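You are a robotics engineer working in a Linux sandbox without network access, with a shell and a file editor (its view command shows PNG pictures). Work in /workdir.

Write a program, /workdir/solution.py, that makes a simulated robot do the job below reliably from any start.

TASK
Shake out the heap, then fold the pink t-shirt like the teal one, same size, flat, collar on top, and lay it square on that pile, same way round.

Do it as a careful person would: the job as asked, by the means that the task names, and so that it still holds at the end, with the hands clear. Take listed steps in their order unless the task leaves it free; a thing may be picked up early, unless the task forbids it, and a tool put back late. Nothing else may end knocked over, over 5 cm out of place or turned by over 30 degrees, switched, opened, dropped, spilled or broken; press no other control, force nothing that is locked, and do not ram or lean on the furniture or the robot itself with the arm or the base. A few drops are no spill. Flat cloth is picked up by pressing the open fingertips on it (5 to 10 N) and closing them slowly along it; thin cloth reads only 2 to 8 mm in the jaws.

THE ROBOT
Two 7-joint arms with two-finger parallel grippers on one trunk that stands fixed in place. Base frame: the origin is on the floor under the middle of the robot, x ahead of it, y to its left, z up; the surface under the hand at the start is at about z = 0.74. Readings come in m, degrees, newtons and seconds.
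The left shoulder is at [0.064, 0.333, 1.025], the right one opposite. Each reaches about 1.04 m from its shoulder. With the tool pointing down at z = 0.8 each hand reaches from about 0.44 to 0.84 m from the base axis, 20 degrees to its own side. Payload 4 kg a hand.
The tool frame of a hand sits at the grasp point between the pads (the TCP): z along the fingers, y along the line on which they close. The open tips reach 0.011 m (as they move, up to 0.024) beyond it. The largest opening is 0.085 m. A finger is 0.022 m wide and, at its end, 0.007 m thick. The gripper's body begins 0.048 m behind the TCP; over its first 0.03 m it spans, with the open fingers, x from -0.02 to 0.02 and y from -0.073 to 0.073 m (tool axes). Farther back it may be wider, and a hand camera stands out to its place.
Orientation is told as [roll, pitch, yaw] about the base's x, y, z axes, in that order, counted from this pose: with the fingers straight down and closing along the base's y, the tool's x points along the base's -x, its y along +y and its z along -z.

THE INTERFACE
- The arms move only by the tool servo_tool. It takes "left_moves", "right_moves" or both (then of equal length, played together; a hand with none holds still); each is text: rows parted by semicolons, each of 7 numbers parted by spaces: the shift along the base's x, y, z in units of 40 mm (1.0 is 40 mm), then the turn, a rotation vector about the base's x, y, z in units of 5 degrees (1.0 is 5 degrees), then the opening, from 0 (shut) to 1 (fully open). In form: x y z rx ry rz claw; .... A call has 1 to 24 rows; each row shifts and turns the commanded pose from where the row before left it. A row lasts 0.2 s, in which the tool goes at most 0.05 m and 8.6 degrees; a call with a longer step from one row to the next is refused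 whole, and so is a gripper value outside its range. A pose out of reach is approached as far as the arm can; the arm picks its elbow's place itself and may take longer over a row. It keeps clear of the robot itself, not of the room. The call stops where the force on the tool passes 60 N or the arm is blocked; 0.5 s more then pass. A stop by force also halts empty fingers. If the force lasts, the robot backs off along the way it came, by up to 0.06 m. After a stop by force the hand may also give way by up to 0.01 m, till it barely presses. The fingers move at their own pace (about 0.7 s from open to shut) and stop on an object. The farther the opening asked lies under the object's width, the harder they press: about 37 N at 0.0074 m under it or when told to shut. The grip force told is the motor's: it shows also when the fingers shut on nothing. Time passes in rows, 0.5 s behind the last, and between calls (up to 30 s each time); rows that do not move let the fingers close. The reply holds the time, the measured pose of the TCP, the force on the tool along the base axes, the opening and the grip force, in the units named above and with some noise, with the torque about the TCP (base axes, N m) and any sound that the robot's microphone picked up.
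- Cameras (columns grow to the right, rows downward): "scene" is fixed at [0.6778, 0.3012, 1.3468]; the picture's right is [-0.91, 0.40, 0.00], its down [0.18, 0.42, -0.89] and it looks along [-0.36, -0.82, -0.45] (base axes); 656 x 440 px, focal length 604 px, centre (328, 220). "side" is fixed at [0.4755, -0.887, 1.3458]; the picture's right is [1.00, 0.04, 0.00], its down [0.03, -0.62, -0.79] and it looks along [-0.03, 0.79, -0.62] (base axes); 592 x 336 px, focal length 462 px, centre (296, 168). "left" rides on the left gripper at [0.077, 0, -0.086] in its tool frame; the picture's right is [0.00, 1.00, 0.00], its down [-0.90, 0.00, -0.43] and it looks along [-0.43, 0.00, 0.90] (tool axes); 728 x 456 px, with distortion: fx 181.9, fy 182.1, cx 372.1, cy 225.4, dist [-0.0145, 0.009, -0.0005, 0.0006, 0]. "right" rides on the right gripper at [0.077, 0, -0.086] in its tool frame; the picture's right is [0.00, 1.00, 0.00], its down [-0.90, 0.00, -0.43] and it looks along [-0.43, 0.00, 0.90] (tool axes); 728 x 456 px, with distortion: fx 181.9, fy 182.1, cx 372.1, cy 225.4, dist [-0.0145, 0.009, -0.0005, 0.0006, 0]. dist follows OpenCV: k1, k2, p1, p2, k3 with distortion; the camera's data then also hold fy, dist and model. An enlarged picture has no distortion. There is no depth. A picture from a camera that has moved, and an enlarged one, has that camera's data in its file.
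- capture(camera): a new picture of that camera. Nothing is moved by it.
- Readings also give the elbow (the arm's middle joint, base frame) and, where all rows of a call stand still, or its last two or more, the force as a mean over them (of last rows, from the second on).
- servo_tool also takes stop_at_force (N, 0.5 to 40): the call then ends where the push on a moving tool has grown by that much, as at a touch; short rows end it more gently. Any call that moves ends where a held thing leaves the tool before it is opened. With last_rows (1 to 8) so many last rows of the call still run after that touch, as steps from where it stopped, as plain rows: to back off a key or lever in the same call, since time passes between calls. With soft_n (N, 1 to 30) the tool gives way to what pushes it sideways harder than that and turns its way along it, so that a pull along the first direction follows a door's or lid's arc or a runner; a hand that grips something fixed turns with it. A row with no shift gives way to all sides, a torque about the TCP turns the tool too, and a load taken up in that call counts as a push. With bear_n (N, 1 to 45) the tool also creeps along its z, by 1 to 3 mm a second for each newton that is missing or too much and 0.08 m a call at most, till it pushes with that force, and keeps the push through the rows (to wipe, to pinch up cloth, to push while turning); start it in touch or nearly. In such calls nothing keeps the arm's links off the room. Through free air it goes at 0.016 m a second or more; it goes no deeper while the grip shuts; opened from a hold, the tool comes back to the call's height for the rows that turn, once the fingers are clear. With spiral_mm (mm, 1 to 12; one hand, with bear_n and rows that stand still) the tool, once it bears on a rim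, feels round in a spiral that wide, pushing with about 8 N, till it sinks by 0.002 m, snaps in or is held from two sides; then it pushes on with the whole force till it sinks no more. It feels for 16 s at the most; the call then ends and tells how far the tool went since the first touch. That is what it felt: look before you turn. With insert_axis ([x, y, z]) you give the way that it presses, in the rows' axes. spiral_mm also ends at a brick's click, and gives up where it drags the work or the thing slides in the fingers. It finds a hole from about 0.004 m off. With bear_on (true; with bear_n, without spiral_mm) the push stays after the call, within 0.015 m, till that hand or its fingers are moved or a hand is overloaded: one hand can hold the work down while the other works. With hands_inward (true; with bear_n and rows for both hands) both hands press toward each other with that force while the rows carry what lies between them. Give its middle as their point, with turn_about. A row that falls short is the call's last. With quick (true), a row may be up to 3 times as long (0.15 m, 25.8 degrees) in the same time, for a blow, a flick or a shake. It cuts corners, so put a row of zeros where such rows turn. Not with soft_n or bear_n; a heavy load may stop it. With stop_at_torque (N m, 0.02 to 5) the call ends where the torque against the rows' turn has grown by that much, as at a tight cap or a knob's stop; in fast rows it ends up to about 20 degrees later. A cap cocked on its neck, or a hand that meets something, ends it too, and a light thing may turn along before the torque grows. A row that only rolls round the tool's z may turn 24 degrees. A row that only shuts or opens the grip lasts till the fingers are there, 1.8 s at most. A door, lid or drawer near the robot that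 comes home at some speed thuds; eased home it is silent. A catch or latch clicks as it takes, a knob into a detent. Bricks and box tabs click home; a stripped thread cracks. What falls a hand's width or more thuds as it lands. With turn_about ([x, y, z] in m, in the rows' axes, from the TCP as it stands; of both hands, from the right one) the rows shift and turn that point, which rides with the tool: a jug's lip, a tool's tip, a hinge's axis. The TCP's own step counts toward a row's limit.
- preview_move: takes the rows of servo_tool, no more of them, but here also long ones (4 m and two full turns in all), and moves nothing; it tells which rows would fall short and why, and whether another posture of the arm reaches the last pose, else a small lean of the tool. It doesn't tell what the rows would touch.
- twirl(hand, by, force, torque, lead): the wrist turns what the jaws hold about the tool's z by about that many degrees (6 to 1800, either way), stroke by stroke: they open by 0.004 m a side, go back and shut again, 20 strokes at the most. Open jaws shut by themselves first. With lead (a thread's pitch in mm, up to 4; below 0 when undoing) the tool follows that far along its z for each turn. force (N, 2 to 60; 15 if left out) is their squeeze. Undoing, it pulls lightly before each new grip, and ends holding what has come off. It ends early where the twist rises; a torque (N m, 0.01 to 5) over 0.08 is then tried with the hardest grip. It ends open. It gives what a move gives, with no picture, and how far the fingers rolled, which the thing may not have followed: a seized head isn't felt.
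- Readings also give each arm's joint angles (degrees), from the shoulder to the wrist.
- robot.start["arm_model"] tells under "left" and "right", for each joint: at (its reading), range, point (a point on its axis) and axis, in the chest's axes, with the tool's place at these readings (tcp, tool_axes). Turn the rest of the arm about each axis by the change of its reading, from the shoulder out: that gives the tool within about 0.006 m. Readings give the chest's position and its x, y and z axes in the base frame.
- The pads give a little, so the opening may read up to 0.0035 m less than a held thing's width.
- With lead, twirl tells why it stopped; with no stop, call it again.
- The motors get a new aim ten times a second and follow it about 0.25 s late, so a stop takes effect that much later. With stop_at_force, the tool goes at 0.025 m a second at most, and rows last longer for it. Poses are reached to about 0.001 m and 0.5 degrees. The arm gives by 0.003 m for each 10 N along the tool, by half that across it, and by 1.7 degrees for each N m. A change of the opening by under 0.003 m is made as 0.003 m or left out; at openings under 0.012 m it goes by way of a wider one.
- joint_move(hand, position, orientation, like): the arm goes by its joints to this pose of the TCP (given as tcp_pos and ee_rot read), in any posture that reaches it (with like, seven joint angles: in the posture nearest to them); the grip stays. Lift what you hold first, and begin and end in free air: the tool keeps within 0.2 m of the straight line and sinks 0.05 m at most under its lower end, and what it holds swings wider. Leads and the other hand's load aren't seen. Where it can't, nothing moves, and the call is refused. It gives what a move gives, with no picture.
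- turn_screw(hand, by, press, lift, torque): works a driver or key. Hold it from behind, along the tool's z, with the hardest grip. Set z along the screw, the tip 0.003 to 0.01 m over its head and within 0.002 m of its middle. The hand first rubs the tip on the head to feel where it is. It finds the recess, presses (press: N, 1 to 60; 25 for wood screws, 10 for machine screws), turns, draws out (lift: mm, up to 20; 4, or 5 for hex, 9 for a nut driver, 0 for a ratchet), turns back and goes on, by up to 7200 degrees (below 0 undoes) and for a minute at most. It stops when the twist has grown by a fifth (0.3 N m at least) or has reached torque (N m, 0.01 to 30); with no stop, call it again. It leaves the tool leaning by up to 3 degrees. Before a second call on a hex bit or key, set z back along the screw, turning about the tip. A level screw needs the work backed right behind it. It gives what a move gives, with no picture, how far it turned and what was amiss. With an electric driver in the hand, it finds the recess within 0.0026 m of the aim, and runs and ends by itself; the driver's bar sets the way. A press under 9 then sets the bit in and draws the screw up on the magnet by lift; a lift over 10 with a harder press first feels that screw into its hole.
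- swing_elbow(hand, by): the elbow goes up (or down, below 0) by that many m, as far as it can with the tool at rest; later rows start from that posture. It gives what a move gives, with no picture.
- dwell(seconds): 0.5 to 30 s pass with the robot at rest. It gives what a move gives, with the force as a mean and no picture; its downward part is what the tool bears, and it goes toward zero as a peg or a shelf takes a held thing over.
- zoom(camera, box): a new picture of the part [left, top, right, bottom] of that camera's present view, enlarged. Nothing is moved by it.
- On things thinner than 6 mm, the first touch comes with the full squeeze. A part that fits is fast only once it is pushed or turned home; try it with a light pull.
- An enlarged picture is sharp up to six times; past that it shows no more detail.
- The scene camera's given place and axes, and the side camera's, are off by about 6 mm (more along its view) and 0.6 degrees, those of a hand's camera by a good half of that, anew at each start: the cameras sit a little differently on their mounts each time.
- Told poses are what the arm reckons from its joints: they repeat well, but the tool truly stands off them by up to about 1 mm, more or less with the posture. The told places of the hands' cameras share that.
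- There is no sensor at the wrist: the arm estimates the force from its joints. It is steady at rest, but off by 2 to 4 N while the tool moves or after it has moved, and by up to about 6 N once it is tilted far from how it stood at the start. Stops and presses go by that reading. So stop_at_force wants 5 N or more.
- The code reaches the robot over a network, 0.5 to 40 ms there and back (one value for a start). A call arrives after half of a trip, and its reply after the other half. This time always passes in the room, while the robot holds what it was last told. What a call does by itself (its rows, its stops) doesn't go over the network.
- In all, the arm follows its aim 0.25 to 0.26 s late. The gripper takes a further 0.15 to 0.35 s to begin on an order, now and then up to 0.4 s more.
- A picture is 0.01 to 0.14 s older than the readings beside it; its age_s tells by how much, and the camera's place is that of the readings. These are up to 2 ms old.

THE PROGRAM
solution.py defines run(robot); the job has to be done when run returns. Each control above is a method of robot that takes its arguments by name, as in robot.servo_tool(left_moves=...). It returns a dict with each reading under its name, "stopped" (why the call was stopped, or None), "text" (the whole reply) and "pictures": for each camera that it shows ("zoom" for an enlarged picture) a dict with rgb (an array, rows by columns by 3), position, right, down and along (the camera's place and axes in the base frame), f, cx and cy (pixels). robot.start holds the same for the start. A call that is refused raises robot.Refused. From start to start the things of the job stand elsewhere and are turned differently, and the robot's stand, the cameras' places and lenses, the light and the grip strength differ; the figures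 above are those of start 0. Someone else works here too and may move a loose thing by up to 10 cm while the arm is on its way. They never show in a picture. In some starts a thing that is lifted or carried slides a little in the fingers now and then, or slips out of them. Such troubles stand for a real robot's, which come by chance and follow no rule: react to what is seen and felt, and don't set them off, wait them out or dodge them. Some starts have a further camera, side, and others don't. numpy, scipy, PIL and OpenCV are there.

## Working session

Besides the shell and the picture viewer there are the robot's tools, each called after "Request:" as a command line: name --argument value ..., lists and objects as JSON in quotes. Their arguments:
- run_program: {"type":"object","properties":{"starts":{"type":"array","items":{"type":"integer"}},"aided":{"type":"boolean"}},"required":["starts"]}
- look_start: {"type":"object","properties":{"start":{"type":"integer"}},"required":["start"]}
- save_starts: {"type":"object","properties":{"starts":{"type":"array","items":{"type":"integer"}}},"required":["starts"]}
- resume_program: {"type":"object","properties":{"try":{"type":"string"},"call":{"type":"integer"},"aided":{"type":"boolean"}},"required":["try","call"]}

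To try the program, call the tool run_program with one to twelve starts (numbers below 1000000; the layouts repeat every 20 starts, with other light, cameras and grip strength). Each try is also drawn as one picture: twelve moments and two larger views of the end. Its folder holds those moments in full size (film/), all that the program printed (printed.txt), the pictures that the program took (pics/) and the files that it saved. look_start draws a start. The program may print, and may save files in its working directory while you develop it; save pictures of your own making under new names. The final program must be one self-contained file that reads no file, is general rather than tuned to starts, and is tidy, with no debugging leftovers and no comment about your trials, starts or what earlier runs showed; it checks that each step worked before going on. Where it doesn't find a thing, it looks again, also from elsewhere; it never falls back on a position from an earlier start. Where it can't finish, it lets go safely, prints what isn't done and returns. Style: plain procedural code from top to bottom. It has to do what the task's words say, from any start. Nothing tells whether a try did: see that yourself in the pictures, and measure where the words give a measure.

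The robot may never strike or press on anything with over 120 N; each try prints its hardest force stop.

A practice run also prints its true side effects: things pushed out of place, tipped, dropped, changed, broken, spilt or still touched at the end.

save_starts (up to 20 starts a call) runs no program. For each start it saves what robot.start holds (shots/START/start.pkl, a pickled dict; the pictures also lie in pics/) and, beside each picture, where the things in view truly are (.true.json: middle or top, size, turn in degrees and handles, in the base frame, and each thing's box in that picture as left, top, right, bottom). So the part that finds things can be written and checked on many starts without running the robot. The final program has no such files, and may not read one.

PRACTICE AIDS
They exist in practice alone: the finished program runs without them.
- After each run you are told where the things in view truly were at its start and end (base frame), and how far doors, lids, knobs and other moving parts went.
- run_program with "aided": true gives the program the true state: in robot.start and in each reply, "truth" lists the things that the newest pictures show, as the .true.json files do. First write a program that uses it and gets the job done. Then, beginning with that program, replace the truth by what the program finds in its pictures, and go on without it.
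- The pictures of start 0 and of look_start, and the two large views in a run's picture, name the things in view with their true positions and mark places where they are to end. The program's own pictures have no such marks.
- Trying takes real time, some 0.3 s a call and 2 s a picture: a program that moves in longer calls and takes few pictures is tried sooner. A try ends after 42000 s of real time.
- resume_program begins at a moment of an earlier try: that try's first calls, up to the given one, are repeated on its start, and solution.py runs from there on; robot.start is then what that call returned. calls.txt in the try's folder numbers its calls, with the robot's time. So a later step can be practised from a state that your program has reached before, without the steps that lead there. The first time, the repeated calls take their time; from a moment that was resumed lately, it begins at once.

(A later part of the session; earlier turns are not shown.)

```bash
cd /workdir; ls; ls runs; wc -l solution.py dev/main.py; cat dev/main.py | sed -n 1,420p
```

```text
dev
pics
runs
shots
solution.py
start0
view
002_start0
003_start0
003_start1
003_start3
003_start4
004_start0
004_start1
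005_start0
005_start1
005_start10
005_start11
005_start2
005_start3
005_start4
005_start5
005_start6
005_start7
005_start8
005_start9
006_start12
006_start13
007_start14
008_start12
008_start13
008_start14
008_start15
008_start16
008_start17
008_start18
008_start19
009_start0
009_start1
009_start10
009_start11
009_start2
009_start3
009_start4
009_start5
009_start6
009_start7
009_start8
009_start9
010_start12
010_start13
010_start14
010_start15
010_start16
010_start17
010_start18
010_start19
010_start20
010_start21
010_start22
010_start23
  1230 solution.py
  1230 dev/main.py
  2460 total
"""Shake out the pink t-shirt, fold it like the teal one and lay it on that pile.

Places on the table are complex numbers, x + iy in the base frame. Places on the shirt are
complex too: the way up from the hem + i times the way out from the middle.
"""
import time

import cv2
import numpy as np
from scipy.spatial.transform import Rotation
import os, traceback, pickle  #D
cv2.setNumThreads(1)
np.set_printoptions(precision=3, suppress=True, linewidth=200)  #D

HANDS = ("left", "right")
LOOK = {"left": ([0.44, 0.0, 1.17], [26, 25, -38, 56, 20, 102, -57]),
        "right": ([0.42, -0.62, 1.22], [-47, 24, -20, 42, 9, 112, 32])}
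TIP = 0.02            # cloth is held this far beyond the TCP
WRIST = 0.33          # from there back to the wrist
REACH = 0.955         # from the shoulder to a place on the table
INSET = 0.018         # from the first fold to where its end is pinched
OVERLAP = 0.042       # the hem ends this far short of the shoulder
LAST_START, LAST_STEP = 28000, 38000   # seconds after which no new fold, and no new step, is begun

RES, X0, Y0, NX, NY = 0.002, 0.10, -1.36, 450, 830
GX, GY = np.meshgrid(X0 + RES * np.arange(NX), Y0 + RES * np.arange(NY), indexing="ij")
GRID = GX + 1j * GY

HEM, ARMPIT, CUFF, SLEEVE = 0.247j, 0.409 + 0.247j, 0.395 + 0.297j, 0.534 + 0.362j
SHOULDER, NECK, COLLAR, NAPE = 0.621 + 0.183j, 0.660 + 0.091j, 0.676 + 0.077j, 0.657 + 0j
OUTLINE = [0j, HEM, ARMPIT, CUFF, SLEEVE, SHOULDER, NECK, COLLAR, 0.66 + 0.04j, NAPE]
SHEET = 0.2 - 0.55j   # where a drawing of the shirt lies in the grid

now = {}


class Trouble(Exception):
    """A step did not go as planned."""


def log(*a):  #D
    print(*[np.round(v, 3) if isinstance(v, (float, complex)) else v for v in a], file=open("log.txt", "a"))  #D
def told(tag, hands):  #D
    t = time.time(); r = now  #D
    log(f"[{tag}] real {t - now['last']:.0f} sim {r['time']:.1f} (+{r['time'] - now['sim']:.1f})", r.get("stopped") or "", *[f"\n     {h[0]}:{r[h + '_tcp_pos']} F{r[h + '_ft_force']} w{r[h + '_grip_width']} g{r[h + '_gripper_force']} q{np.round(r[h + '_joint angles']).astype(int).tolist()} {np.round(now['aim'][h][3:6])}" for h in hands])  #D
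    now["last"], now["sim"] = t, r["time"]  #D
def truth(name="pink"):  #D
    t = now.get("truth") or []  #D
    return next((x for x in (t["things"] if isinstance(t, dict) else t) if name in x["name"]), {})  #D
def late(limit):  #D
    if time.time() - now["t0"] > limit: raise TimeoutError("late")  #D
def variant(*options, by=1):  #D
    return options[now["id"] // by % len(options)]  #D
def keep(tag, seen, fit=None, spots=()):  #D
    now["kept"] += 1; name = f"{now['kept']:02d}_{tag}"  #D
    im = np.clip(seen["view"], 0, 255).astype(np.uint8)  #D
    cv2.imwrite(f"v{name}.png", im[..., ::-1]); pickle.dump((fit, spots, truth(), now.get("crease")), open(f"v{name}.pkl", "wb"))  #D
    log("  kept", name, "area", seen["mask"].sum() * RES ** 2, {k: v for k, v in truth().items() if k != "box"})  #D


# ---------------------------------------------------------------- moving the hands

def turned(state):
    """Orientation of a hand state: x, y, z of the grip, heading, tilt, lean, opening."""
    return Rotation.from_euler("ZXY", [state[3], state[5], -state[4]], degrees=True) * Rotation.from_euler("z", 180, degrees=True)


def pointing(state):
    heading, tilt, lean = np.radians(state[3:6])
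    flat = (np.sin(tilt) + 1j * np.cos(tilt) * np.sin(lean)) * np.exp(1j * heading)
    return np.array([flat.real, flat.imag, -np.cos(tilt) * np.cos(lean)])


def tcp(state):
    return state[:3] - TIP * pointing(state)


def xyz(spot, height):
    return np.array([spot.real, spot.imag, height])


def unit(z):
    return z / (np.abs(z) + 1e-12)


def degrees(z):
    return float(np.degrees(np.angle(z)))


def outward(hand, spot):
    """From the shoulder to a place on the table."""
    return spot - complex(*now["shoulder"][hand][:2])


def farthest_x(hand, y, height, reach):
    """How far ahead a hand gets at this y and this height over the table."""
    _, aside, up = [0, y, now["table"] + height] - now["shoulder"][hand]
    return now["shoulder"][hand][0] + np.sqrt(max(reach ** 2 - aside ** 2 - up ** 2, 0))


def on_pile(spots):
    """How far places lie inside the pile's rectangle; below zero outside it."""
    pile = now["pile"]
    local = (spots - pile["middle"]) / pile["axis"]
    return np.minimum(pile["length"] / 2 - abs(local.real), pile["width"] / 2 - abs(local.imag))


def reaches(hand, spot):
    """Whether the hand can pinch cloth at this place of the table."""
    return 0.215 < spot.real < farthest_x(hand, spot.imag, 0.01, REACH) and on_pile(spot) < -0.023


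def strain(hand, states):
    """How far the wrist is outside its easy reach, or too near the other shoulder."""
    wrists = states[:3].T - WRIST * pointing(states).T
    span = {h: np.linalg.norm(wrists - now["shoulder"][h], axis=-1) for h in HANDS}
    other = span[HANDS[hand == "left"]]
    return abs(span[hand] - np.clip(span[hand], 0.39, 0.70)) + np.maximum(0.23 - other, 0)


def within_reach(hand, state):
    """Keep clear of the wall shelf, and swing the hand till its wrist is in easy reach."""
    state = state.copy()
    state[0] = min(state[0], np.interp(state[2] - now["table"], [0.50, 0.54, 0.60, 0.63], [0.82, 0.73, 0.70, 0.60]))
    free = np.array([1.0, 1.0, np.clip((state[2] - now["table"] - 0.03) / 0.1, 0, 1)])
    for _ in range(60):
        excess, *swung = strain(hand, state[:, None] + 0.1 * np.eye(7, 4, -2) * [0, 1, 1, 1])
        gain = free * (np.array(swung) - excess) / 0.1
        if excess < 0.001 or np.linalg.norm(gain) < 4e-4:
            break
        state[3:6] -= min(excess / np.linalg.norm(gain), 2) * gain / np.linalg.norm(gain)
    return state


def way(place=None, heading=None, tilt=None, lean=None, grip=None, rows=1):
    """A waypoint; what is left out stays as it is."""
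    return np.array([*([np.nan] * 3 if place is None else place), heading, tilt, lean, grip, rows], float)


def steps_of(states):
    turns = [turned(s) for s in states]
    return [(tcp(b) - tcp(a), (rb * ra.inv()).as_rotvec(degrees=True))
            for a, b, ra, rb in zip(states, states[1:], turns, turns[1:])]


def resume(hand):
    """Carry on from where the hand truly is."""
    pose = Rotation.from_euler("xyz", now[hand + "_ee_rot"], degrees=True)
    heading, lean, tilt = (pose * Rotation.from_euler("z", 180, degrees=True)).as_euler("ZXY", degrees=True)
    state = now["aim"][hand]
    state[3:6] = state[3] + (heading - state[3] + 180) % 360 - 180, -tilt, lean
    state[:3] = np.array(now[hand + "_tcp_pos"]) + TIP * pointing(state)


def control(name, **arguments):
    """Use one of the robot's controls and note its readings."""
    robot = now["robot"]
    try:
        now.update(getattr(robot, name)(**arguments))
    except robot.Refused as refusal:
        log("REFUSED", name, refusal)  #D
        now.update(robot.dwell(seconds=0.5))
        for hand in HANDS:
            resume(hand)
        raise Trouble(str(refusal))


def strides(path, step):
    """How many times too long each step of the hands is."""
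    return np.max([[max(np.linalg.norm(shift) / step, np.linalg.norm(turn) / min(25, 170 * step))
                    for shift, turn in steps_of(states)] for states in path.values()], axis=0)


def plan(ways, step):
    """The states that the hands pass together, by at most step from one to the next."""
    path = {h: [now["aim"][h]] for h in ways}
    for leg in zip(*ways.values()):
        ends = {h: within_reach(h, np.where(np.isnan(w[:7]), path[h][-1], w[:7])) for h, w in zip(ways, leg)}
        rows = int(max(w[7] for w in leg))
        for _ in range(3):
            part = {h: path[h][-1:] + [within_reach(h, s) for s in np.linspace(path[h][-1], ends[h], rows + 1)[1:]] for h in ways}
            if strides(part, step).max() <= 1:
                break
            rows = int(np.ceil(rows * strides(part, step).max()))
        for h in ways:
            path[h] += part[h][1:]
    while strides(path, step).max() > 1:
        k = strides(path, step).argmax()
        for states in path.values():
            states.insert(k + 1, (states[k] + states[k + 1]) / 2)
    return path


def move(ways, step=0.048, tag="", **options):
    """Lead the hands through their waypoints, in calls that are kept short."""
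    path = plan(ways, step)
    count = len(next(iter(path.values()))) - 1
    for rows in np.array_split(np.arange(count), np.ceil(count / 13)):
        moves = {}
        for h in ways:
            part = path[h][rows[0]:rows[-1] + 2]
            moves[h + "_moves"] = ";".join(" ".join(f"{v:.4f}" for v in [*shift / 0.04, *turn / 5, s[6]])
                                           for (shift, turn), s in zip(steps_of(part), part[1:]))
            now["aim"][h] = part[-1].copy()
        control("servo_tool", **moves, **options, **({"quick": True} if step > 0.05 else {}))
        told(f"{tag} {len(part) - 1}r", ways)  #D
        miss = max(np.linalg.norm(tcp(now["aim"][h]) - now[h + "_tcp_pos"]) for h in ways)
        if miss > 0.012: log("     SHORT", miss, [l for l in now["text"].split("\n") if not l.startswith(("left_", "right_", "chest", "time", "left joint", "right joint", "truth"))][:4])  #D
        if now["stopped"] or miss > 0.012:
            for h in ways:
                resume(h)
        if now["stopped"] and "stop_at_force" in options:
            return
        if now["stopped"] or miss > 0.04:
            raise Trouble(now["stopped"] or "a hand fell short")


def here(hand):
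    return now["aim"][hand][:3].copy()


def to_lookout(hand):
    """Open the hand and hold it over the table, with the elbow out to its own side."""
    place, posture = LOOK[hand]
    state = np.array([*place, 0, 5, 0, now["aim"][hand][6]], float)
    state[2] += now["table"] - 0.74
    if not np.allclose(state, now["aim"][hand]):
        control("joint_move", hand=hand, position=tcp(state).tolist(), like=posture,
                orientation=turned(state).as_euler("xyz", degrees=True).tolist())
        now["aim"][hand] = state
        told("lookout", [hand])  #D
        if now["stopped"]:
            resume(hand)
            raise Trouble(now["stopped"])
    if state[6] < 1:
        move({hand: [way(grip=1)]})


def to_lookouts():
    """Both hands; first the one that is farther from its own side."""
    for hand in HANDS[::-1] if here("right")[1] > -0.3 else HANDS:
        to_lookout(hand)


def feel_height(hand, spot, about):
    """Height of a surface, by touching it with the shut fingers."""
    move({hand: [way(xyz(spot, about + 0.06), degrees(outward(hand, spot)), 0, 0, 0)]}, 0.1, tag="feel")
    move({hand: [way(xyz(spot, about + 0.025))]}, stop_at_force=6, tag="feel")
    if not now["stopped"]:
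        move({hand: [way(xyz(spot, about - 0.02), rows=24)]}, stop_at_force=5, tag="feel")
    height, touched = now[hand + "_tcp_pos"][2] - 0.024, now["stopped"]
    log("  felt", height)  #D
    move({hand: [way(xyz(spot, about + 0.2))]}, 0.1, tag="feel")
    if not touched:
        raise Trouble("no surface where one was expected")
    return height


def holds(hand):
    return now[hand + "_grip_width"] > 0.0008


def check_hold(hands):
    if not all(holds(h) for h in hands):
        raise Trouble("the cloth is not in the fingers")


def pressing(hand, spot, heading, opening, surface):
    """The state in which the open fingertips press lightly on a surface."""
    length = np.interp(opening, [0, 0.25, 0.5, 0.75, 1], [0.024, 0.0239, 0.0222, 0.0179, 0.0107]) - TIP
    for turn in (0, -20, 20, -40, 40, -60, 60, 0):
        state = within_reach(hand, np.array([*xyz(spot, surface + 0.01), heading + turn, 0, 0, opening]))
        if strain(hand, state) < 0.003:
            break
    tilt = np.radians(state[4])
    ahead = 0.011 * np.cos(tilt) * np.clip(state[4] / 20, -1, 1) - length * np.sin(tilt)
    state[:3] = xyz(spot + ahead * np.exp(1j * np.radians(state[3])),
                    surface + length * np.cos(tilt) + 0.011 * abs(np.sin(tilt)) - 0.002)
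    return state


def pinch(targets, opening=0.55, surface=None, over=0.05):
    """Pinch the cloth, and again farther in where the fingers stay empty.

    A target is a place, a heading and the way inward. Returns the places that are held.
    """
    surface = now["table"] if surface is None else surface
    spots, empty = {}, list(targets)
    for deeper in (0, 0.008, 0.018):
        spots.update({h: targets[h][0] + deeper * targets[h][2] for h in empty})
        down = {h: pressing(h, spots[h], targets[h][1], opening, surface) for h in empty}
        above = {h: way(s[:3] + [0, 0, 0.028], *s[3:]) for h, s in down.items()}
        if deeper:
            log("  again", empty)  #D
            move({h: [way(here(h) + [0, 0, 0.028]), way(grip=opening), above[h]] for h in empty}, tag="over")
        else:
            move({h: [way(s[:3] + [0, 0, over + 0.05], *s[3:]), above[h]] for h, s in down.items()}, 0.12, tag="over")
        move({h: [way(s[:3], *s[3:], rows=2)] for h, s in down.items()}, stop_at_force=25, tag="down")
        for _ in range(3):
            move({h: [way(here(h) + [0, 0, 0.001], grip=0)] for h in empty}, tag="shut")
            if all(now[h + "_grip_width"] < 0.016 for h in empty):
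                break
        empty = [h for h in targets if not holds(h)]
        if not empty:
            return spots
    raise Trouble("the fingers got no cloth")


def let_go(away, opening=0.5):
    """Open the fingers, then draw each hand off the way that away gives for it."""
    move({h: [way(grip=opening), way(here(h) + xyz(0.004 * d, 0.003)), way(here(h) + xyz(0.02 * d, 0.03), rows=2),
              way(here(h) + xyz(0.03 * d, 0.17))] for h, d in away.items()}, 0.08, tag="let go")


# ---------------------------------------------------------------- seeing

def project(camera, points):
    offset = np.asarray(points, float) - camera["position"]
    depth = offset @ camera["along"]
    depth = np.where(depth > 1e-3, depth, np.nan)
    x, y = offset @ camera["right"] / depth, offset @ camera["down"] / depth
    if camera.get("dist") is not None:
        k1, k2, p1, p2, k3 = camera["dist"]
        r2 = np.where(x * x + y * y > 7, np.nan, x * x + y * y)
        scale = 1 + k1 * r2 + k2 * r2 ** 2 + k3 * r2 ** 3
        x, y = (x * scale + 2 * p1 * x * y + p2 * (r2 + 2 * x * x),
                y * scale + p1 * (r2 + 2 * y * y) + 2 * p2 * x * y)
    pixels = np.stack([camera["f"] * x + camera["cx"], camera.get("fy", camera["f"]) * y + camera["cy"]], -1)
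    return np.nan_to_num(pixels, nan=-9).astype(np.float32)


def blur(a, sigma):
    if np.iscomplexobj(a):
        return blur(a.real, sigma) + 1j * blur(a.imag, sigma)
    return cv2.GaussianBlur(a.astype(np.float32), (0, 0), sigma)


def colours(camera, points):
    pixels = project(camera, points)
    return cv2.remap(blur(camera["rgb"], 0.3 + camera["f"] / 1500), pixels[..., 0], pixels[..., 1], cv2.INTER_LINEAR)


def picture(hand, box=None):
    if box is None:
        reply = now["robot"].capture(camera=hand)
    else:
        reply = now["robot"].zoom(camera=hand, box=[int(v) for v in box])
    now["truth"] = reply.get("truth")  #D
    return reply["pictures"][hand if box is None else "zoom"]


def snap(hand, tag):  #D
    picture(hand); log("   pic", sorted(os.listdir("pics"))[-1], tag, {k: v for k, v in truth().items() if k in ("own_corners", "neck", "lies_open")})  #D


def snaps(tag):  #D
    for c in now["robot"].start["pictures"]: snap(c, tag)  #D


def is_pink(rgb):
    rgb = blur(rgb, 0.6) + 4
    red, yellow = np.log(rgb[..., 0] / rgb[..., 1]), np.log(rgb[..., 1] / rgb[..., 2])
    return (red - yellow > 0.2) & (red > 0.25) & (red < 1.0) & (yellow < 0.3) & (rgb[..., 0] > 35)


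def is_teal(rgb):
    rgb = blur(rgb, 0.6) + 4
    return (np.log(rgb[..., 1] / rgb[..., 0]) > 0.2) & (rgb[..., 1] > 25)


def solid(mask):
    """The largest patch of a mask, with its holes filled."""
    mask = cv2.morphologyEx(mask.astype(np.uint8), cv2.MORPH_CLOSE, np.ones((3, 3), np.uint8))
    rims = cv2.findContours(mask, cv2.RETR_EXTERNAL, cv2.CHAIN_APPROX_SIMPLE)[0]
    patch = np.zeros(mask.shape, np.uint8)
    if rims:
        cv2.drawContours(patch, [max(rims, key=cv2.contourArea)], -1, 1, -1)
    return patch > 0


def depth_in(mask):
    """How far each cell lies inside the mask; below zero outside it."""
    mask = mask.astype(np.uint8)
    inside, outside = (np.minimum(cv2.distanceTransform(m, cv2.DIST_L2, 5), 999) for m in (mask, 1 - mask))
    return RES * (inside - outside + 0.5 - mask)


def at(chart, spots, *more):
    spots = np.asarray(spots)
    rows = np.clip(((spots.real - X0) / RES + 0.5).astype(int), 0, NX - 1)
    columns = np.clip(((spots.imag - Y0) / RES + 0.5).astype(int), 0, NY - 1)
    return chart[(rows, columns, *more)]


def slope(chart):
    along_x, along_y = np.gradient(chart)
    return along_x + 1j * along_y


def plane(height):
    return np.dstack([GX, GY, np.full_like(GX, height)])


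def patch(view, colour):
    return solid(colour(view) & (GX > 0.14))


def glance(hand, height, colour):
    """Where the thing of that colour lies, from a single picture."""
    camera = picture(hand)
    log("   pic", sorted(os.listdir("pics"))[-1], "glance", {k: v for k, v in truth().items() if k in ("own_corners", "neck", "lies_open")})  #D
    now["glance"] = colours(camera, plane(height))  #D
    return patch(colours(camera, plane(height)), colour)


def plan_view(hand, height, colour, tiles=2):
    """The table from straight above, enlarged where the thing of that colour lies."""
    points = plane(height)
    for hand in (hand, HANDS[hand == "left"]):
        whole = picture(hand)
```

```bash
cd /workdir; sed -n 420,860p dev/main.py
```

```text
        whole = picture(hand)
        view = colours(whole, points)
        found = patch(view, colour)
        if found.sum() > 500:
            break
    else:
        raise Trouble("a shirt is in view of neither hand")
    log("   pic", sorted(os.listdir("pics"))[-1], "plan")  #D
    keep_truth = now["truth"]  #D
    pixels = project(whole, points[found])
    limit = np.array(whole["rgb"].shape[1::-1])
    cuts = np.linspace(np.maximum(pixels.min(0) - 10, 0), np.minimum(pixels.max(0) + 10, limit), tiles + 1)
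    for i, j in np.ndindex(tiles, tiles):
        box = np.clip([[cuts[i, 0] - 4, cuts[j, 1] - 4], [cuts[i + 1, 0] + 4, cuts[j + 1, 1] + 4]], 0, limit)
        close = picture(hand, box.ravel())
        pixels = project(close, points)
        shown = ((pixels > 2) & (pixels < np.array(close["rgb"].shape[1::-1]) - 3)).all(-1)
        sharp = colours(close, points)[shown]
        view[shown] = sharp * np.median((view[shown] + 1) / (sharp + 1), axis=0)
    now["truth"] = keep_truth  #D
    return view


def outline(mask):
    depth = depth_in(mask)
    return {"mask": mask, "depth": depth, "out": -unit(slope(blur(depth, 3)))}


def rim_of(seen):
    """Points along an outline, and the way outward at each."""
    rims = cv2.findContours(seen["mask"].astype(np.uint8), cv2.RETR_EXTERNAL, cv2.CHAIN_APPROX_NONE)[0]
    columns, rows = max(rims, key=len)[::3, 0].T
    return GRID[rows, columns], seen["out"][rows, columns]


def on_outline(seen, spots, out, slack):
    return np.exp(-(at(seen["depth"], spots) / slack) ** 2) * np.clip((at(seen["out"], spots) / out).real - 0.8, 0, 1) / 0.2


def match(seen, points, out, reach):
    """Lay a stretch of rim on the outline, within reach of where it is.

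    Returns the share of it that then lies there, and the shift and turn: place = shift + turn * point.
    """
    centre, span = points.mean(), np.arange(-4, 5)
    place, turn = centre, 1
    for step in reach / np.array([4, 12, 36]):
        places = (place + step * (span[:, None] + 1j * span)).reshape(-1, 1, 1)
        turns = turn * np.exp(2j * step * span)[:, None]
        shares = on_outline(seen, places + turns * (points - centre), turns * out, max(step, 0.006)).mean(-1)
        i, j = np.unravel_index((shares - 0.3 * abs(places[..., 0] - centre)).argmax(), shares.shape)
        place, turn = places[i, 0, 0], turns[j, 0]
    return shares[i, j], place - turn * centre, turn


def read(view, mask):
    """A shirt's outline, the run of its knitted ribs, and its seams and edges."""
    seen = outline(mask)
    inner = seen["depth"] > 0.005
    light = np.log(view.sum(2) + 10)
    fine = (blur(light, 0.8) - blur(light * inner, 3) / (blur(inner, 3) + 1e-6)) * inner
    across = slope(np.clip(fine, -0.02, 0.02)) ** 2 * inner
    ribs = -blur(across, 6) / (blur(abs(across), 6) + 1e-9)
    rise = slope(blur(light, 0.9))
    bend_x, bend_y = slope(rise.real), slope(rise.imag)
    ridge = bend_x.real - bend_y.imag + 2j * bend_x.imag
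    dark = (bend_x.real + bend_y.imag + abs(ridge)) / 2 * (seen["depth"] > 0.006)
    crossing = np.clip((dark - 0.008) / 0.010, 0, 1) * ((unit(ridge) * unit(blur(ribs, 14)).conj()).real > 0.3)
    lines = []
    for run in np.exp(2j * np.pi * np.arange(12) / 12):
        line = np.maximum(dark > 0.025, crossing) * ((-unit(ridge) / run).real > 0.7)
        lines.append(blur(cv2.dilate(np.clip(2 * blur(line, 1.5), 0, 1), np.ones((7, 7))), 3))
    seen["view"] = view  #D
    return dict(seen, ribs=ribs, dark=dark, ridge=unit(ridge), lines=np.dstack(lines), spots=GRID[::16, ::16][mask[::16, ::16]])


def look_at_shirt(flat=True):
    """The shirt on the table. Of a heap, only what both hands see at the same place counts."""
    to_lookouts()
    follow_pile(0.006)
    view = plan_view("right", now["table"] + 0.005, is_pink, 2 if flat else 1)
    mask = patch(view, is_pink)
    if not flat:
        both = solid(mask & glance("left", now["table"] + 0.005, is_pink))
        mask = both if both.sum() > mask.sum() / 3 else mask
    return read(view, mask)


def rectangle(mask):
    """Middle, direction of the long side, length and width of a patch."""
    spots = GRID[mask]
    corners = cv2.boxPoints(cv2.minAreaRect(np.c_[spots.real, spots.imag].astype(np.float32))) @ [1, 1j]
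    short, long = sorted(np.diff(corners)[:2], key=abs)
    return corners.mean(), unit(long), abs(long), abs(short)


def find_pile():
    """Note the teal shirt's place, size and outline. Its axis points to the collar, the narrow end."""
    view = plan_view("left", now["top"] - 0.016, is_teal, 1)
    seen = outline(patch(view, is_teal))
    middle, axis, length, width = rectangle(seen["mask"])
    along = ((GRID[seen["mask"]] - middle) / axis).real
    axis *= -np.sign(along[abs(along) > length / 2 - 0.02].sum())
    points, out = rim_of(seen)
    now["pile"] = {"middle": middle, "axis": axis, "length": length, "width": width,
                   "rim": (points - middle) / axis, "out": out / axis}
    keep("pile", dict(seen, view=view)); log("  pile", middle, degrees(axis), length, width, truth("teal"))  #D


def follow_pile(least):
    """Note it if the pile is seen to have moved by more than least."""
    pile = now["pile"]
    seen = outline(glance("left", now["top"] - 0.016, is_teal))
    share, shift, turn = match(seen, pile["middle"] + pile["axis"] * pile["rim"], pile["axis"] * pile["out"], 0.12)
    middle = shift + turn * pile["middle"]
    log("  follow pile", share, middle - pile["middle"], degrees(turn), truth("teal").get("centre"), truth("teal").get("yaw"))  #D
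    if share > 0.45 and abs(middle - pile["middle"]) + 0.15 * abs(turn - 1) > least:
        pile.update(middle=middle, axis=turn * pile["axis"])


def free_y(up_to=1.0):
    """The y at which the free table ends beside the pile, for places with x up to that."""
    rim = now["pile"]["middle"] + now["pile"]["axis"] * now["pile"]["rim"]
    return float(np.clip(rim.imag[rim.real < up_to].min(initial=0) - 0.03, -0.34, -0.20))


def hanging_length(hand):
    """How far the shirt hangs down from the right hand, as this hand's camera sees it."""
    camera = picture(hand)
    log("   pic", sorted(os.listdir("pics"))[-1], "hang", {k: v for k, v in truth().items() if k in ("own_corners", "neck", "lies_open")})  #D
    top = here("right")
    side = xyz(1j * unit(complex(*(top - camera["position"])[:2])), 0)
    across, drop = np.meshgrid(np.arange(-0.25, 0.25, 0.004), np.arange(0, top[2] - now["table"], 0.004))
    mask = solid(is_pink(colours(camera, top + across[..., None] * side - drop[..., None] * [0, 0, 1])))
    return drop[mask].max() if mask.sum() > 50 else 0.35


# ---------------------------------------------------------------- telling how the shirt lies

def dots(corners, gap=0.02):
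    """Points along one side of the shirt, and the way outward at each."""
    points, out = [], []
    for a, b in zip(corners, corners[1:]):
        count = max(1, round(abs(b - a) / gap))
        points += list(a + (b - a) * (np.arange(count) + 0.5) / count)
        out += [1j * unit(b - a)] * count
    return np.array(points), np.array(out)


def both_sides(points):
    return np.r_[points, np.conj(points)]


def drawing(half):
    corners = np.r_[half, np.conj(half)[::-1]] + SHEET
    mask = np.zeros((NX, NY), np.uint8)
    cv2.fillPoly(mask, [np.round(np.c_[corners.imag - Y0, corners.real - X0] / RES).astype(np.int32)], 1)
    return depth_in(mask)


WHOLE = drawing(OUTLINE)
LOOSE = drawing([HEM, 0.3 + 0.247j, 0.3 + 0.33j, 0.55 + 0.38j, 0.68 + 0.33j, COLLAR, NAPE])
BODY = GRID[::16, ::16][drawing([HEM, ARMPIT, SHOULDER, NECK, COLLAR, NAPE])[::16, ::16] > 0.005] - SHEET
RIM, RIM_OUT = map(both_sides, dots(OUTLINE))
STITCH = both_sides(dots([0.015 + 0j, 0.015 + 0.24j])[0])


def mirror(spots, crease):
    """Mirror in a crease: a point on it and the way from it to where the cloth lies."""
    return crease[0] - crease[1] ** 2 * np.conj(spots - crease[0])


def beside(spots, crease):
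    return ((spots - crease[0]) / crease[1]).real


def laid(points, directions, origin, axis, crease):
    """Where points of the shirt, and directions at them, lie when it is folded once."""
    spots = origin + axis * points
    over = beside(spots, crease) < 0
    return (np.where(over, mirror(spots, crease), spots),
            np.where(over, -crease[1] ** 2 * np.conj(axis * directions), axis * directions))


def line_at(seen, spots, run):
    return at(seen["lines"], spots, np.round(np.angle(run * run) / (2 * np.pi) * 12).astype(int) % 12)


def likeness(seen, origin, axis, hidden, crease, slack):
    """How well shirts that are folded once, with some cloth hidden in the crease, match the view."""
    origin, axis, hidden = origin[:, None], axis[:, None], hidden[:, None]
    fold = (crease[0] - hidden * crease[1], crease[1])
    spots = laid(BODY, 1, origin, axis, fold)[0]
    spilt = np.clip(-at(seen["depth"], spots) / 0.025 - 0.2, 0, 1) * (beside(spots, crease) > 0)
    ribs, covered = unit(at(seen["ribs"], seen["spots"])), -1
    for spots, run in ((seen["spots"], axis), (mirror(seen["spots"], fold), fold[1] ** 2 * np.conj(axis))):
        points = (spots - origin) / axis + SHEET
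        alike = np.clip((ribs / run ** 2).real - 0.6, 0, 1) / 0.4
        covered = np.maximum(covered, np.where(at(WHOLE, points) > -0.01, alike, np.clip(at(LOOSE, points) / 0.03, -1, 0)))
    spots, out = laid(RIM, RIM_OUT, origin, axis, fold)
    inner = 0.7 * line_at(seen, spots, 1j * out) * (at(seen["depth"], spots) > 0.02)
    rim = np.maximum(on_outline(seen, spots, out, slack), inner) * (beside(spots, crease) > 0.02)
    hem = line_at(seen, *laid(STITCH, 1j, origin, axis, fold))
    return (0.032 ** 2 * (5 * covered.sum(1) - 12 * spilt.sum(1))
            + 0.012 * (rim.sum(1) + hem.sum(1)) - 3 * hidden[:, 0])


def fit_shirt(seen, crease):
    """The best place for a shirt that is folded once, about where the hands laid it down."""
    spots = GRID[seen["mask"]]
    ends = []
    for half in np.array_split(spots[np.argsort((spots / crease[1]).imag)], 2):
        ends.append(half[np.argsort(beside(half, crease))[:len(half) // 25]].mean())
    inward = unit(1j * (ends[0] - ends[1]))
    inward = unit(inward + crease[1]) if (inward / crease[1]).real > 0.97 else crease[1]
    crease = (np.mean(ends) - 0.008 * inward, inward)
    ribs = unit(seen["ribs"][seen["depth"] > 0.015][::20])
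    runs = np.exp(1j * np.radians(np.arange(0, 180, 3)))
    main = runs[((ribs[:, None] / runs ** 2).real > 0.9).sum(0).argmax()]
    shifts = np.arange(-0.27, 0.28, 0.03)
    shifts = (shifts[:, None] + 1j * shifts).ravel()
    moves = np.array(list(np.ndindex(3, 3, 3, 3))) - 1
    best = {"score": -9}
    for run in main * np.exp(1j * np.radians([-7, 0, 7, 173, 180, 187])):
        origins = seen["spots"].mean() + shifts - 0.35 * run
        scores = likeness(seen, origins, np.full(len(shifts), run), np.full(len(shifts), 0.015), crease, 0.025)
        for _ in range(2):
            origin, axis, hidden = origins[scores.argmax()], run, 0.015
            scores[abs(origins - origin) < 0.09] = -9
            for step in (0.016, 0.016, 0.008, 0.008, 0.004, 0.004, 0.002):
                axes = axis * np.exp(3j * step * moves[:, 2])
                tries = (origin + 0.35 * (axis - axes) + step * (moves[:, 0] + 1j * moves[:, 1]),
                         axes, np.clip(hidden + step * moves[:, 3], 0, 0.07))
                score = likeness(seen, *tries, crease, 0.015)
                origin, axis, hidden = (t[score.argmax()] for t in tries)
            if score.max() > best["score"]:
                best = {"score": score.max(), "origin": origin, "axis": axis, "crease": crease,
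                        "fold": (crease[0] - hidden * inward, inward)}
    if beside(best["origin"] + 0.35 * best["axis"], best["fold"]) < 0:
        best["origin"], best["axis"] = mirror(best["origin"], best["fold"]), -inward ** 2 * np.conj(best["axis"])
    return best


def on_table(fit, points, directions=1):
    return laid(points, directions, fit["origin"], fit["axis"], fit["fold"])


def sided(points, side):
    return np.real(points) + 1j * side * np.imag(points)


def top_edge(out):
    """The point of the shoulder line that lies this far out from the middle."""
    return np.interp(out, np.imag([NECK, SHOULDER, SLEEVE]), np.real([NECK, SHOULDER, SLEEVE])) + 1j * out


def just_inside(seen, spot, inset):
    for _ in range(3):
        spot = spot + at(seen["out"], spot) * (at(seen["depth"], spot) - inset)
    return complex(spot)


def free_hold(seen, fit, hand, point, inward):
    """Where a hand pinches this point of the rim, and how doubtful it is that nothing else lies there."""
    spot, run = on_table(fit, point + 0.016 * inward)
    holds_ = just_inside(seen, spot, 0.014) - unit(outward(hand, spot)) * np.arange(0, 0.035, 0.005)
    hold = next((s for s in holds_ if reaches(hand, s) and at(seen["depth"], s) > 0.008), None)
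    if hold is None:
        return spot, 9
    other = (mirror(fit["origin"] + fit["axis"] * point, fit["fold"]) - fit["origin"]) / fit["axis"]
    if abs(other - point) < 0.14:
        return hold, 0.5 + abs(hold - spot) / 0.06
    return hold, (abs(hold - spot) / 0.03 + 4 * (at(WHOLE, other + SHEET) > -0.02) + 0.7 * (at(LOOSE, other + SHEET) > 0)
                  + ((at(seen["ribs"], just_inside(seen, spot, 0.035)) / run ** 2).real < 0.3))


def rim_holds(seen, fit, hand, side, choices):
    """For choices of rim point, way inward and drawback: the doubt, the place and the point that is held."""
    found = []
    for point, inward, drawback in choices:
        point, inward = sided(point, side), sided(inward, side)
        spot, doubt = free_hold(seen, fit, hand, point, inward)
        found.append((doubt + drawback, spot, point + 0.016 * inward))
    return found


def hem_holds(seen, fit, side):
    return rim_holds(seen, fit, "left", side, [(HEM, 1 - 1j, 0), (0.19j, 1, 0.4), (0.14j, 1, 0.8)])


def shoulder_holds(seen, fit, side):
    choices = [(top_edge(out), -1, drawback) for out, drawback in ((0.185, 0), (0.14, 0.3), (0.24, 0.3), (0.30, 0.6))]
    return rim_holds(seen, fit, "right", side, choices + [(SLEEVE, -0.6 - 1.2j, 0.7)])


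def side_holds(seen, fit):
    """The best two places to lift the shirt by one side: the hem in the left hand, the shoulder in the right."""
    best, least = None, 3.4
    for side in (1, -1):
        for hem in hem_holds(seen, fit, side):
            for top in shoulder_holds(seen, fit, side):
                if hem[0] + top[0] < least and (hem[1] - top[1]).imag > 0.22:
                    best, least = (hem[1:], top[1:]), hem[0] + top[0]
    log("  side holds", least, best)  #D
    return best


def open_side(fit):
    return 1 if (1j * fit["axis"] / fit["fold"][1]).real > 0 else -1


def find_collar(seen, origin, axis):
    """The share of the collar's rim that shows near where it is guessed, and the shirt's place as that tells it."""
    points, out = map(both_sides, dots([top_edge(0.125), NECK, COLLAR, 0.66 + 0.04j, NAPE], 0.006))
    share, shift, turn = match(seen, origin + axis * points, axis * out, 0.045)
    return share, shift + turn * origin, turn * axis


def neckline(seen, origin, axis):
    """How plainly both halves of the front neckline's deep seam show on a shirt that lies so, from 0 to 1."""
    across, depths, best = np.arange(-0.058, 0.059, 0.004), np.arange(0.06, 0.125, RES)[:, None], 0
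    for bend in (9, 12, 15):
        for aside in np.arange(-0.02, 0.021, 0.004):
            spots = origin + axis * (NAPE - depths + bend * across ** 2 + 1j * (across + aside))
            normal = axis * unit(1 - 2j * bend * across)
            seam = np.clip(at(seen["dark"], spots) / 0.008, 0, 1) * ((at(seen["ridge"], spots) / normal ** 2).real > 0.75)
            halves = np.split(cv2.dilate(seam, np.ones((4, 1))), 2, axis=1)
            best = max(best, np.minimum(*(half.mean(1) for half in halves)).max())
    return float(best)


def fold_holds(seen, fit):
    """The ends of the first fold's line, if the shirt lies flat and front up with its collar to the right."""
    side, half = open_side(fit), now["pile"]["width"] / 2
    share, origin, axis = find_collar(seen, fit["origin"], fit["axis"])
    points, out = dots([-0.05j, HEM], 0.01)
    hem = on_outline(seen, *on_table(fit, sided(points, side), sided(out, side)), 0.02).mean()
    front = neckline(seen, origin, axis)
    log("  flat: collar", share, "hem", hem, "front", front, "score", fit["score"])  #D
    if fit["score"] < 1.5 or share < 0.45 or hem < 0.55 or front < 0.75 or fit["axis"].imag > -0.8:
        return None
    pair = []
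    for hand, origin, axis, point, inward in (("left", fit["origin"], fit["axis"], 1j * (half + 0.012), 1),
                                              ("right", origin, axis, top_edge(half + 0.006), -1)):
        point = sided(point, side)
        line = origin + axis * (point + inward * np.arange(-0.03, 0.03, 0.001))
        inside = at(seen["depth"], line) > 0
        spot = line[inside.argmax()] + 0.014 * inward * axis
        if inside[0] or not inside[-6] or not reaches(hand, spot):
            log("  no fold hold", hand, spot, inside[0], inside[-6])  #D
            return None
        pair.append((spot, point + 0.014 * inward))
    return pair


def best_tip(seen, avoid):
    """A corner of the shirt that sticks out, is smooth, and was not held last."""
    spots = rim_of(seen)[0]
    bulk = blur(seen["mask"], 14)
    smooth = abs(blur(seen["ribs"] * seen["mask"], 14)) / (bulk + 1e-6)
    worth = at(0.4 * smooth - 3 * bulk, spots) + 1.5 * abs(spots - seen["spots"].mean())
    for spot, weight in avoid:
        worth -= weight * np.exp(-(abs(spots - spot) / 0.15) ** 2)
    for tip in spots[np.argsort(-worth)]:
        spot, inward = tip_hold(seen["mask"], tip)
        if reaches("right", spot):
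            return spot, inward
    raise Trouble("the shirt is out of reach")


def tip_hold(mask, tip):
    spots = GRID[mask]
    inward = unit(spots[abs(spots - tip) < 0.06].mean() - tip)
    return tip + 0.02 * inward, inward


def heading_along(hand, spot, direction):
    """The heading along this direction, or against it, that comes easiest to the hand."""
    easy = degrees(outward(hand, spot))
    return easy + np.clip((degrees(direction) - easy + 90) % 180 - 90, -55, 55)


# ---------------------------------------------------------------- shaking out

def aloft(hand, spot, height, tilt=None):
    return way(xyz(spot, now["table"] + height), degrees(outward(hand, spot)), tilt, 0)


def hang_up(spot, inward, surface=None):
    """Pinch the shirt there with the right hand, lift it, shake it, and tell how long it hangs."""
    watch = {"left": [way([0.52, -0.04, now["table"] + 0.44], -62, 75)]}
    high, height = 0.54 - 0.52j, 0.86
    if surface is None:
        move(watch, 0.12, tag="watch")
        pinch({"right": (spot, heading_along("right", spot, inward), inward)}, over=0.1)
        move({"right": [aloft("right", (spot + high) / 2, 0.3), aloft("right", high, height, 55)]}, 0.135, tag="hang")
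    else:
        move({"left": [way([0.3, 0.5, now["table"] + 0.44])]}, 0.12, tag="aside")
        pinch({"right": (spot, heading_along("right", spot, inward), inward)}, surface=surface, over=0.1)
        move({"right": [aloft("right", spot - 0.05j, 0.3, 30), aloft("right", (spot + high) / 2, 0.55, 55)]}, 0.1, tag="off")
        move({"right": [aloft("right", high, height, 55)]}, 0.135, tag="hang")
        to_lookout("left")
        move(watch, 0.12, tag="watch")
    swing = 0.06 * unit(outward("right", high))
    move({"right": [aloft("right", high - swing + k * swing, height - 0.04 * abs(k - 1)) for k in (-1, 1, -1, 1, 1)]}, 0.145, tag="shake")
    check_hold(["right"])
    return hanging_length("left")


def lay_bundle(length):
    """Lay the hanging shirt down in a row, and tell where it was held."""
    start = 0.5 + 1j * (free_y() - 0.14)
    end = start - 1j * length
    move({"right": [aloft("right", start, length + 0.01, 30)]}, 0.12, tag="bundle")
    move({"right": [aloft("right", end, 0.06, 10)]}, 0.12, tag="bundle")
    let_go({"right": -1j}, 0.9)
    return end


def stretch(span, longest):
    """Part the hands till the cloth between them is just taut."""
    while True:
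        along = (here("left") - here("right")) / span
        pull = (np.array(now["right_ft_force"]) - now["left_ft_force"]) @ along / 2
        log("  span", span, "pull", pull)  #D
        if pull > 2.8 or span + 0.01 > longest:
            return span - np.clip((pull - 3) * 0.008, 0, 0.04)
        more = min(0.03, longest - span)
        move({"right": [way(here("right") - more * along)]}, tag="stretch")
        span += more


def abreast(x, y, span, height, heading, tilt):
    """Waypoints for both hands, the left one at x, y and the right one span to the right of it."""
    return [way([x, y, now["table"] + height], heading, tilt, 0), way([x, y - span, now["table"] + height], heading, tilt / 2, 0)]


def together(*pairs):
    return dict(zip(HANDS, zip(*pairs)))
```

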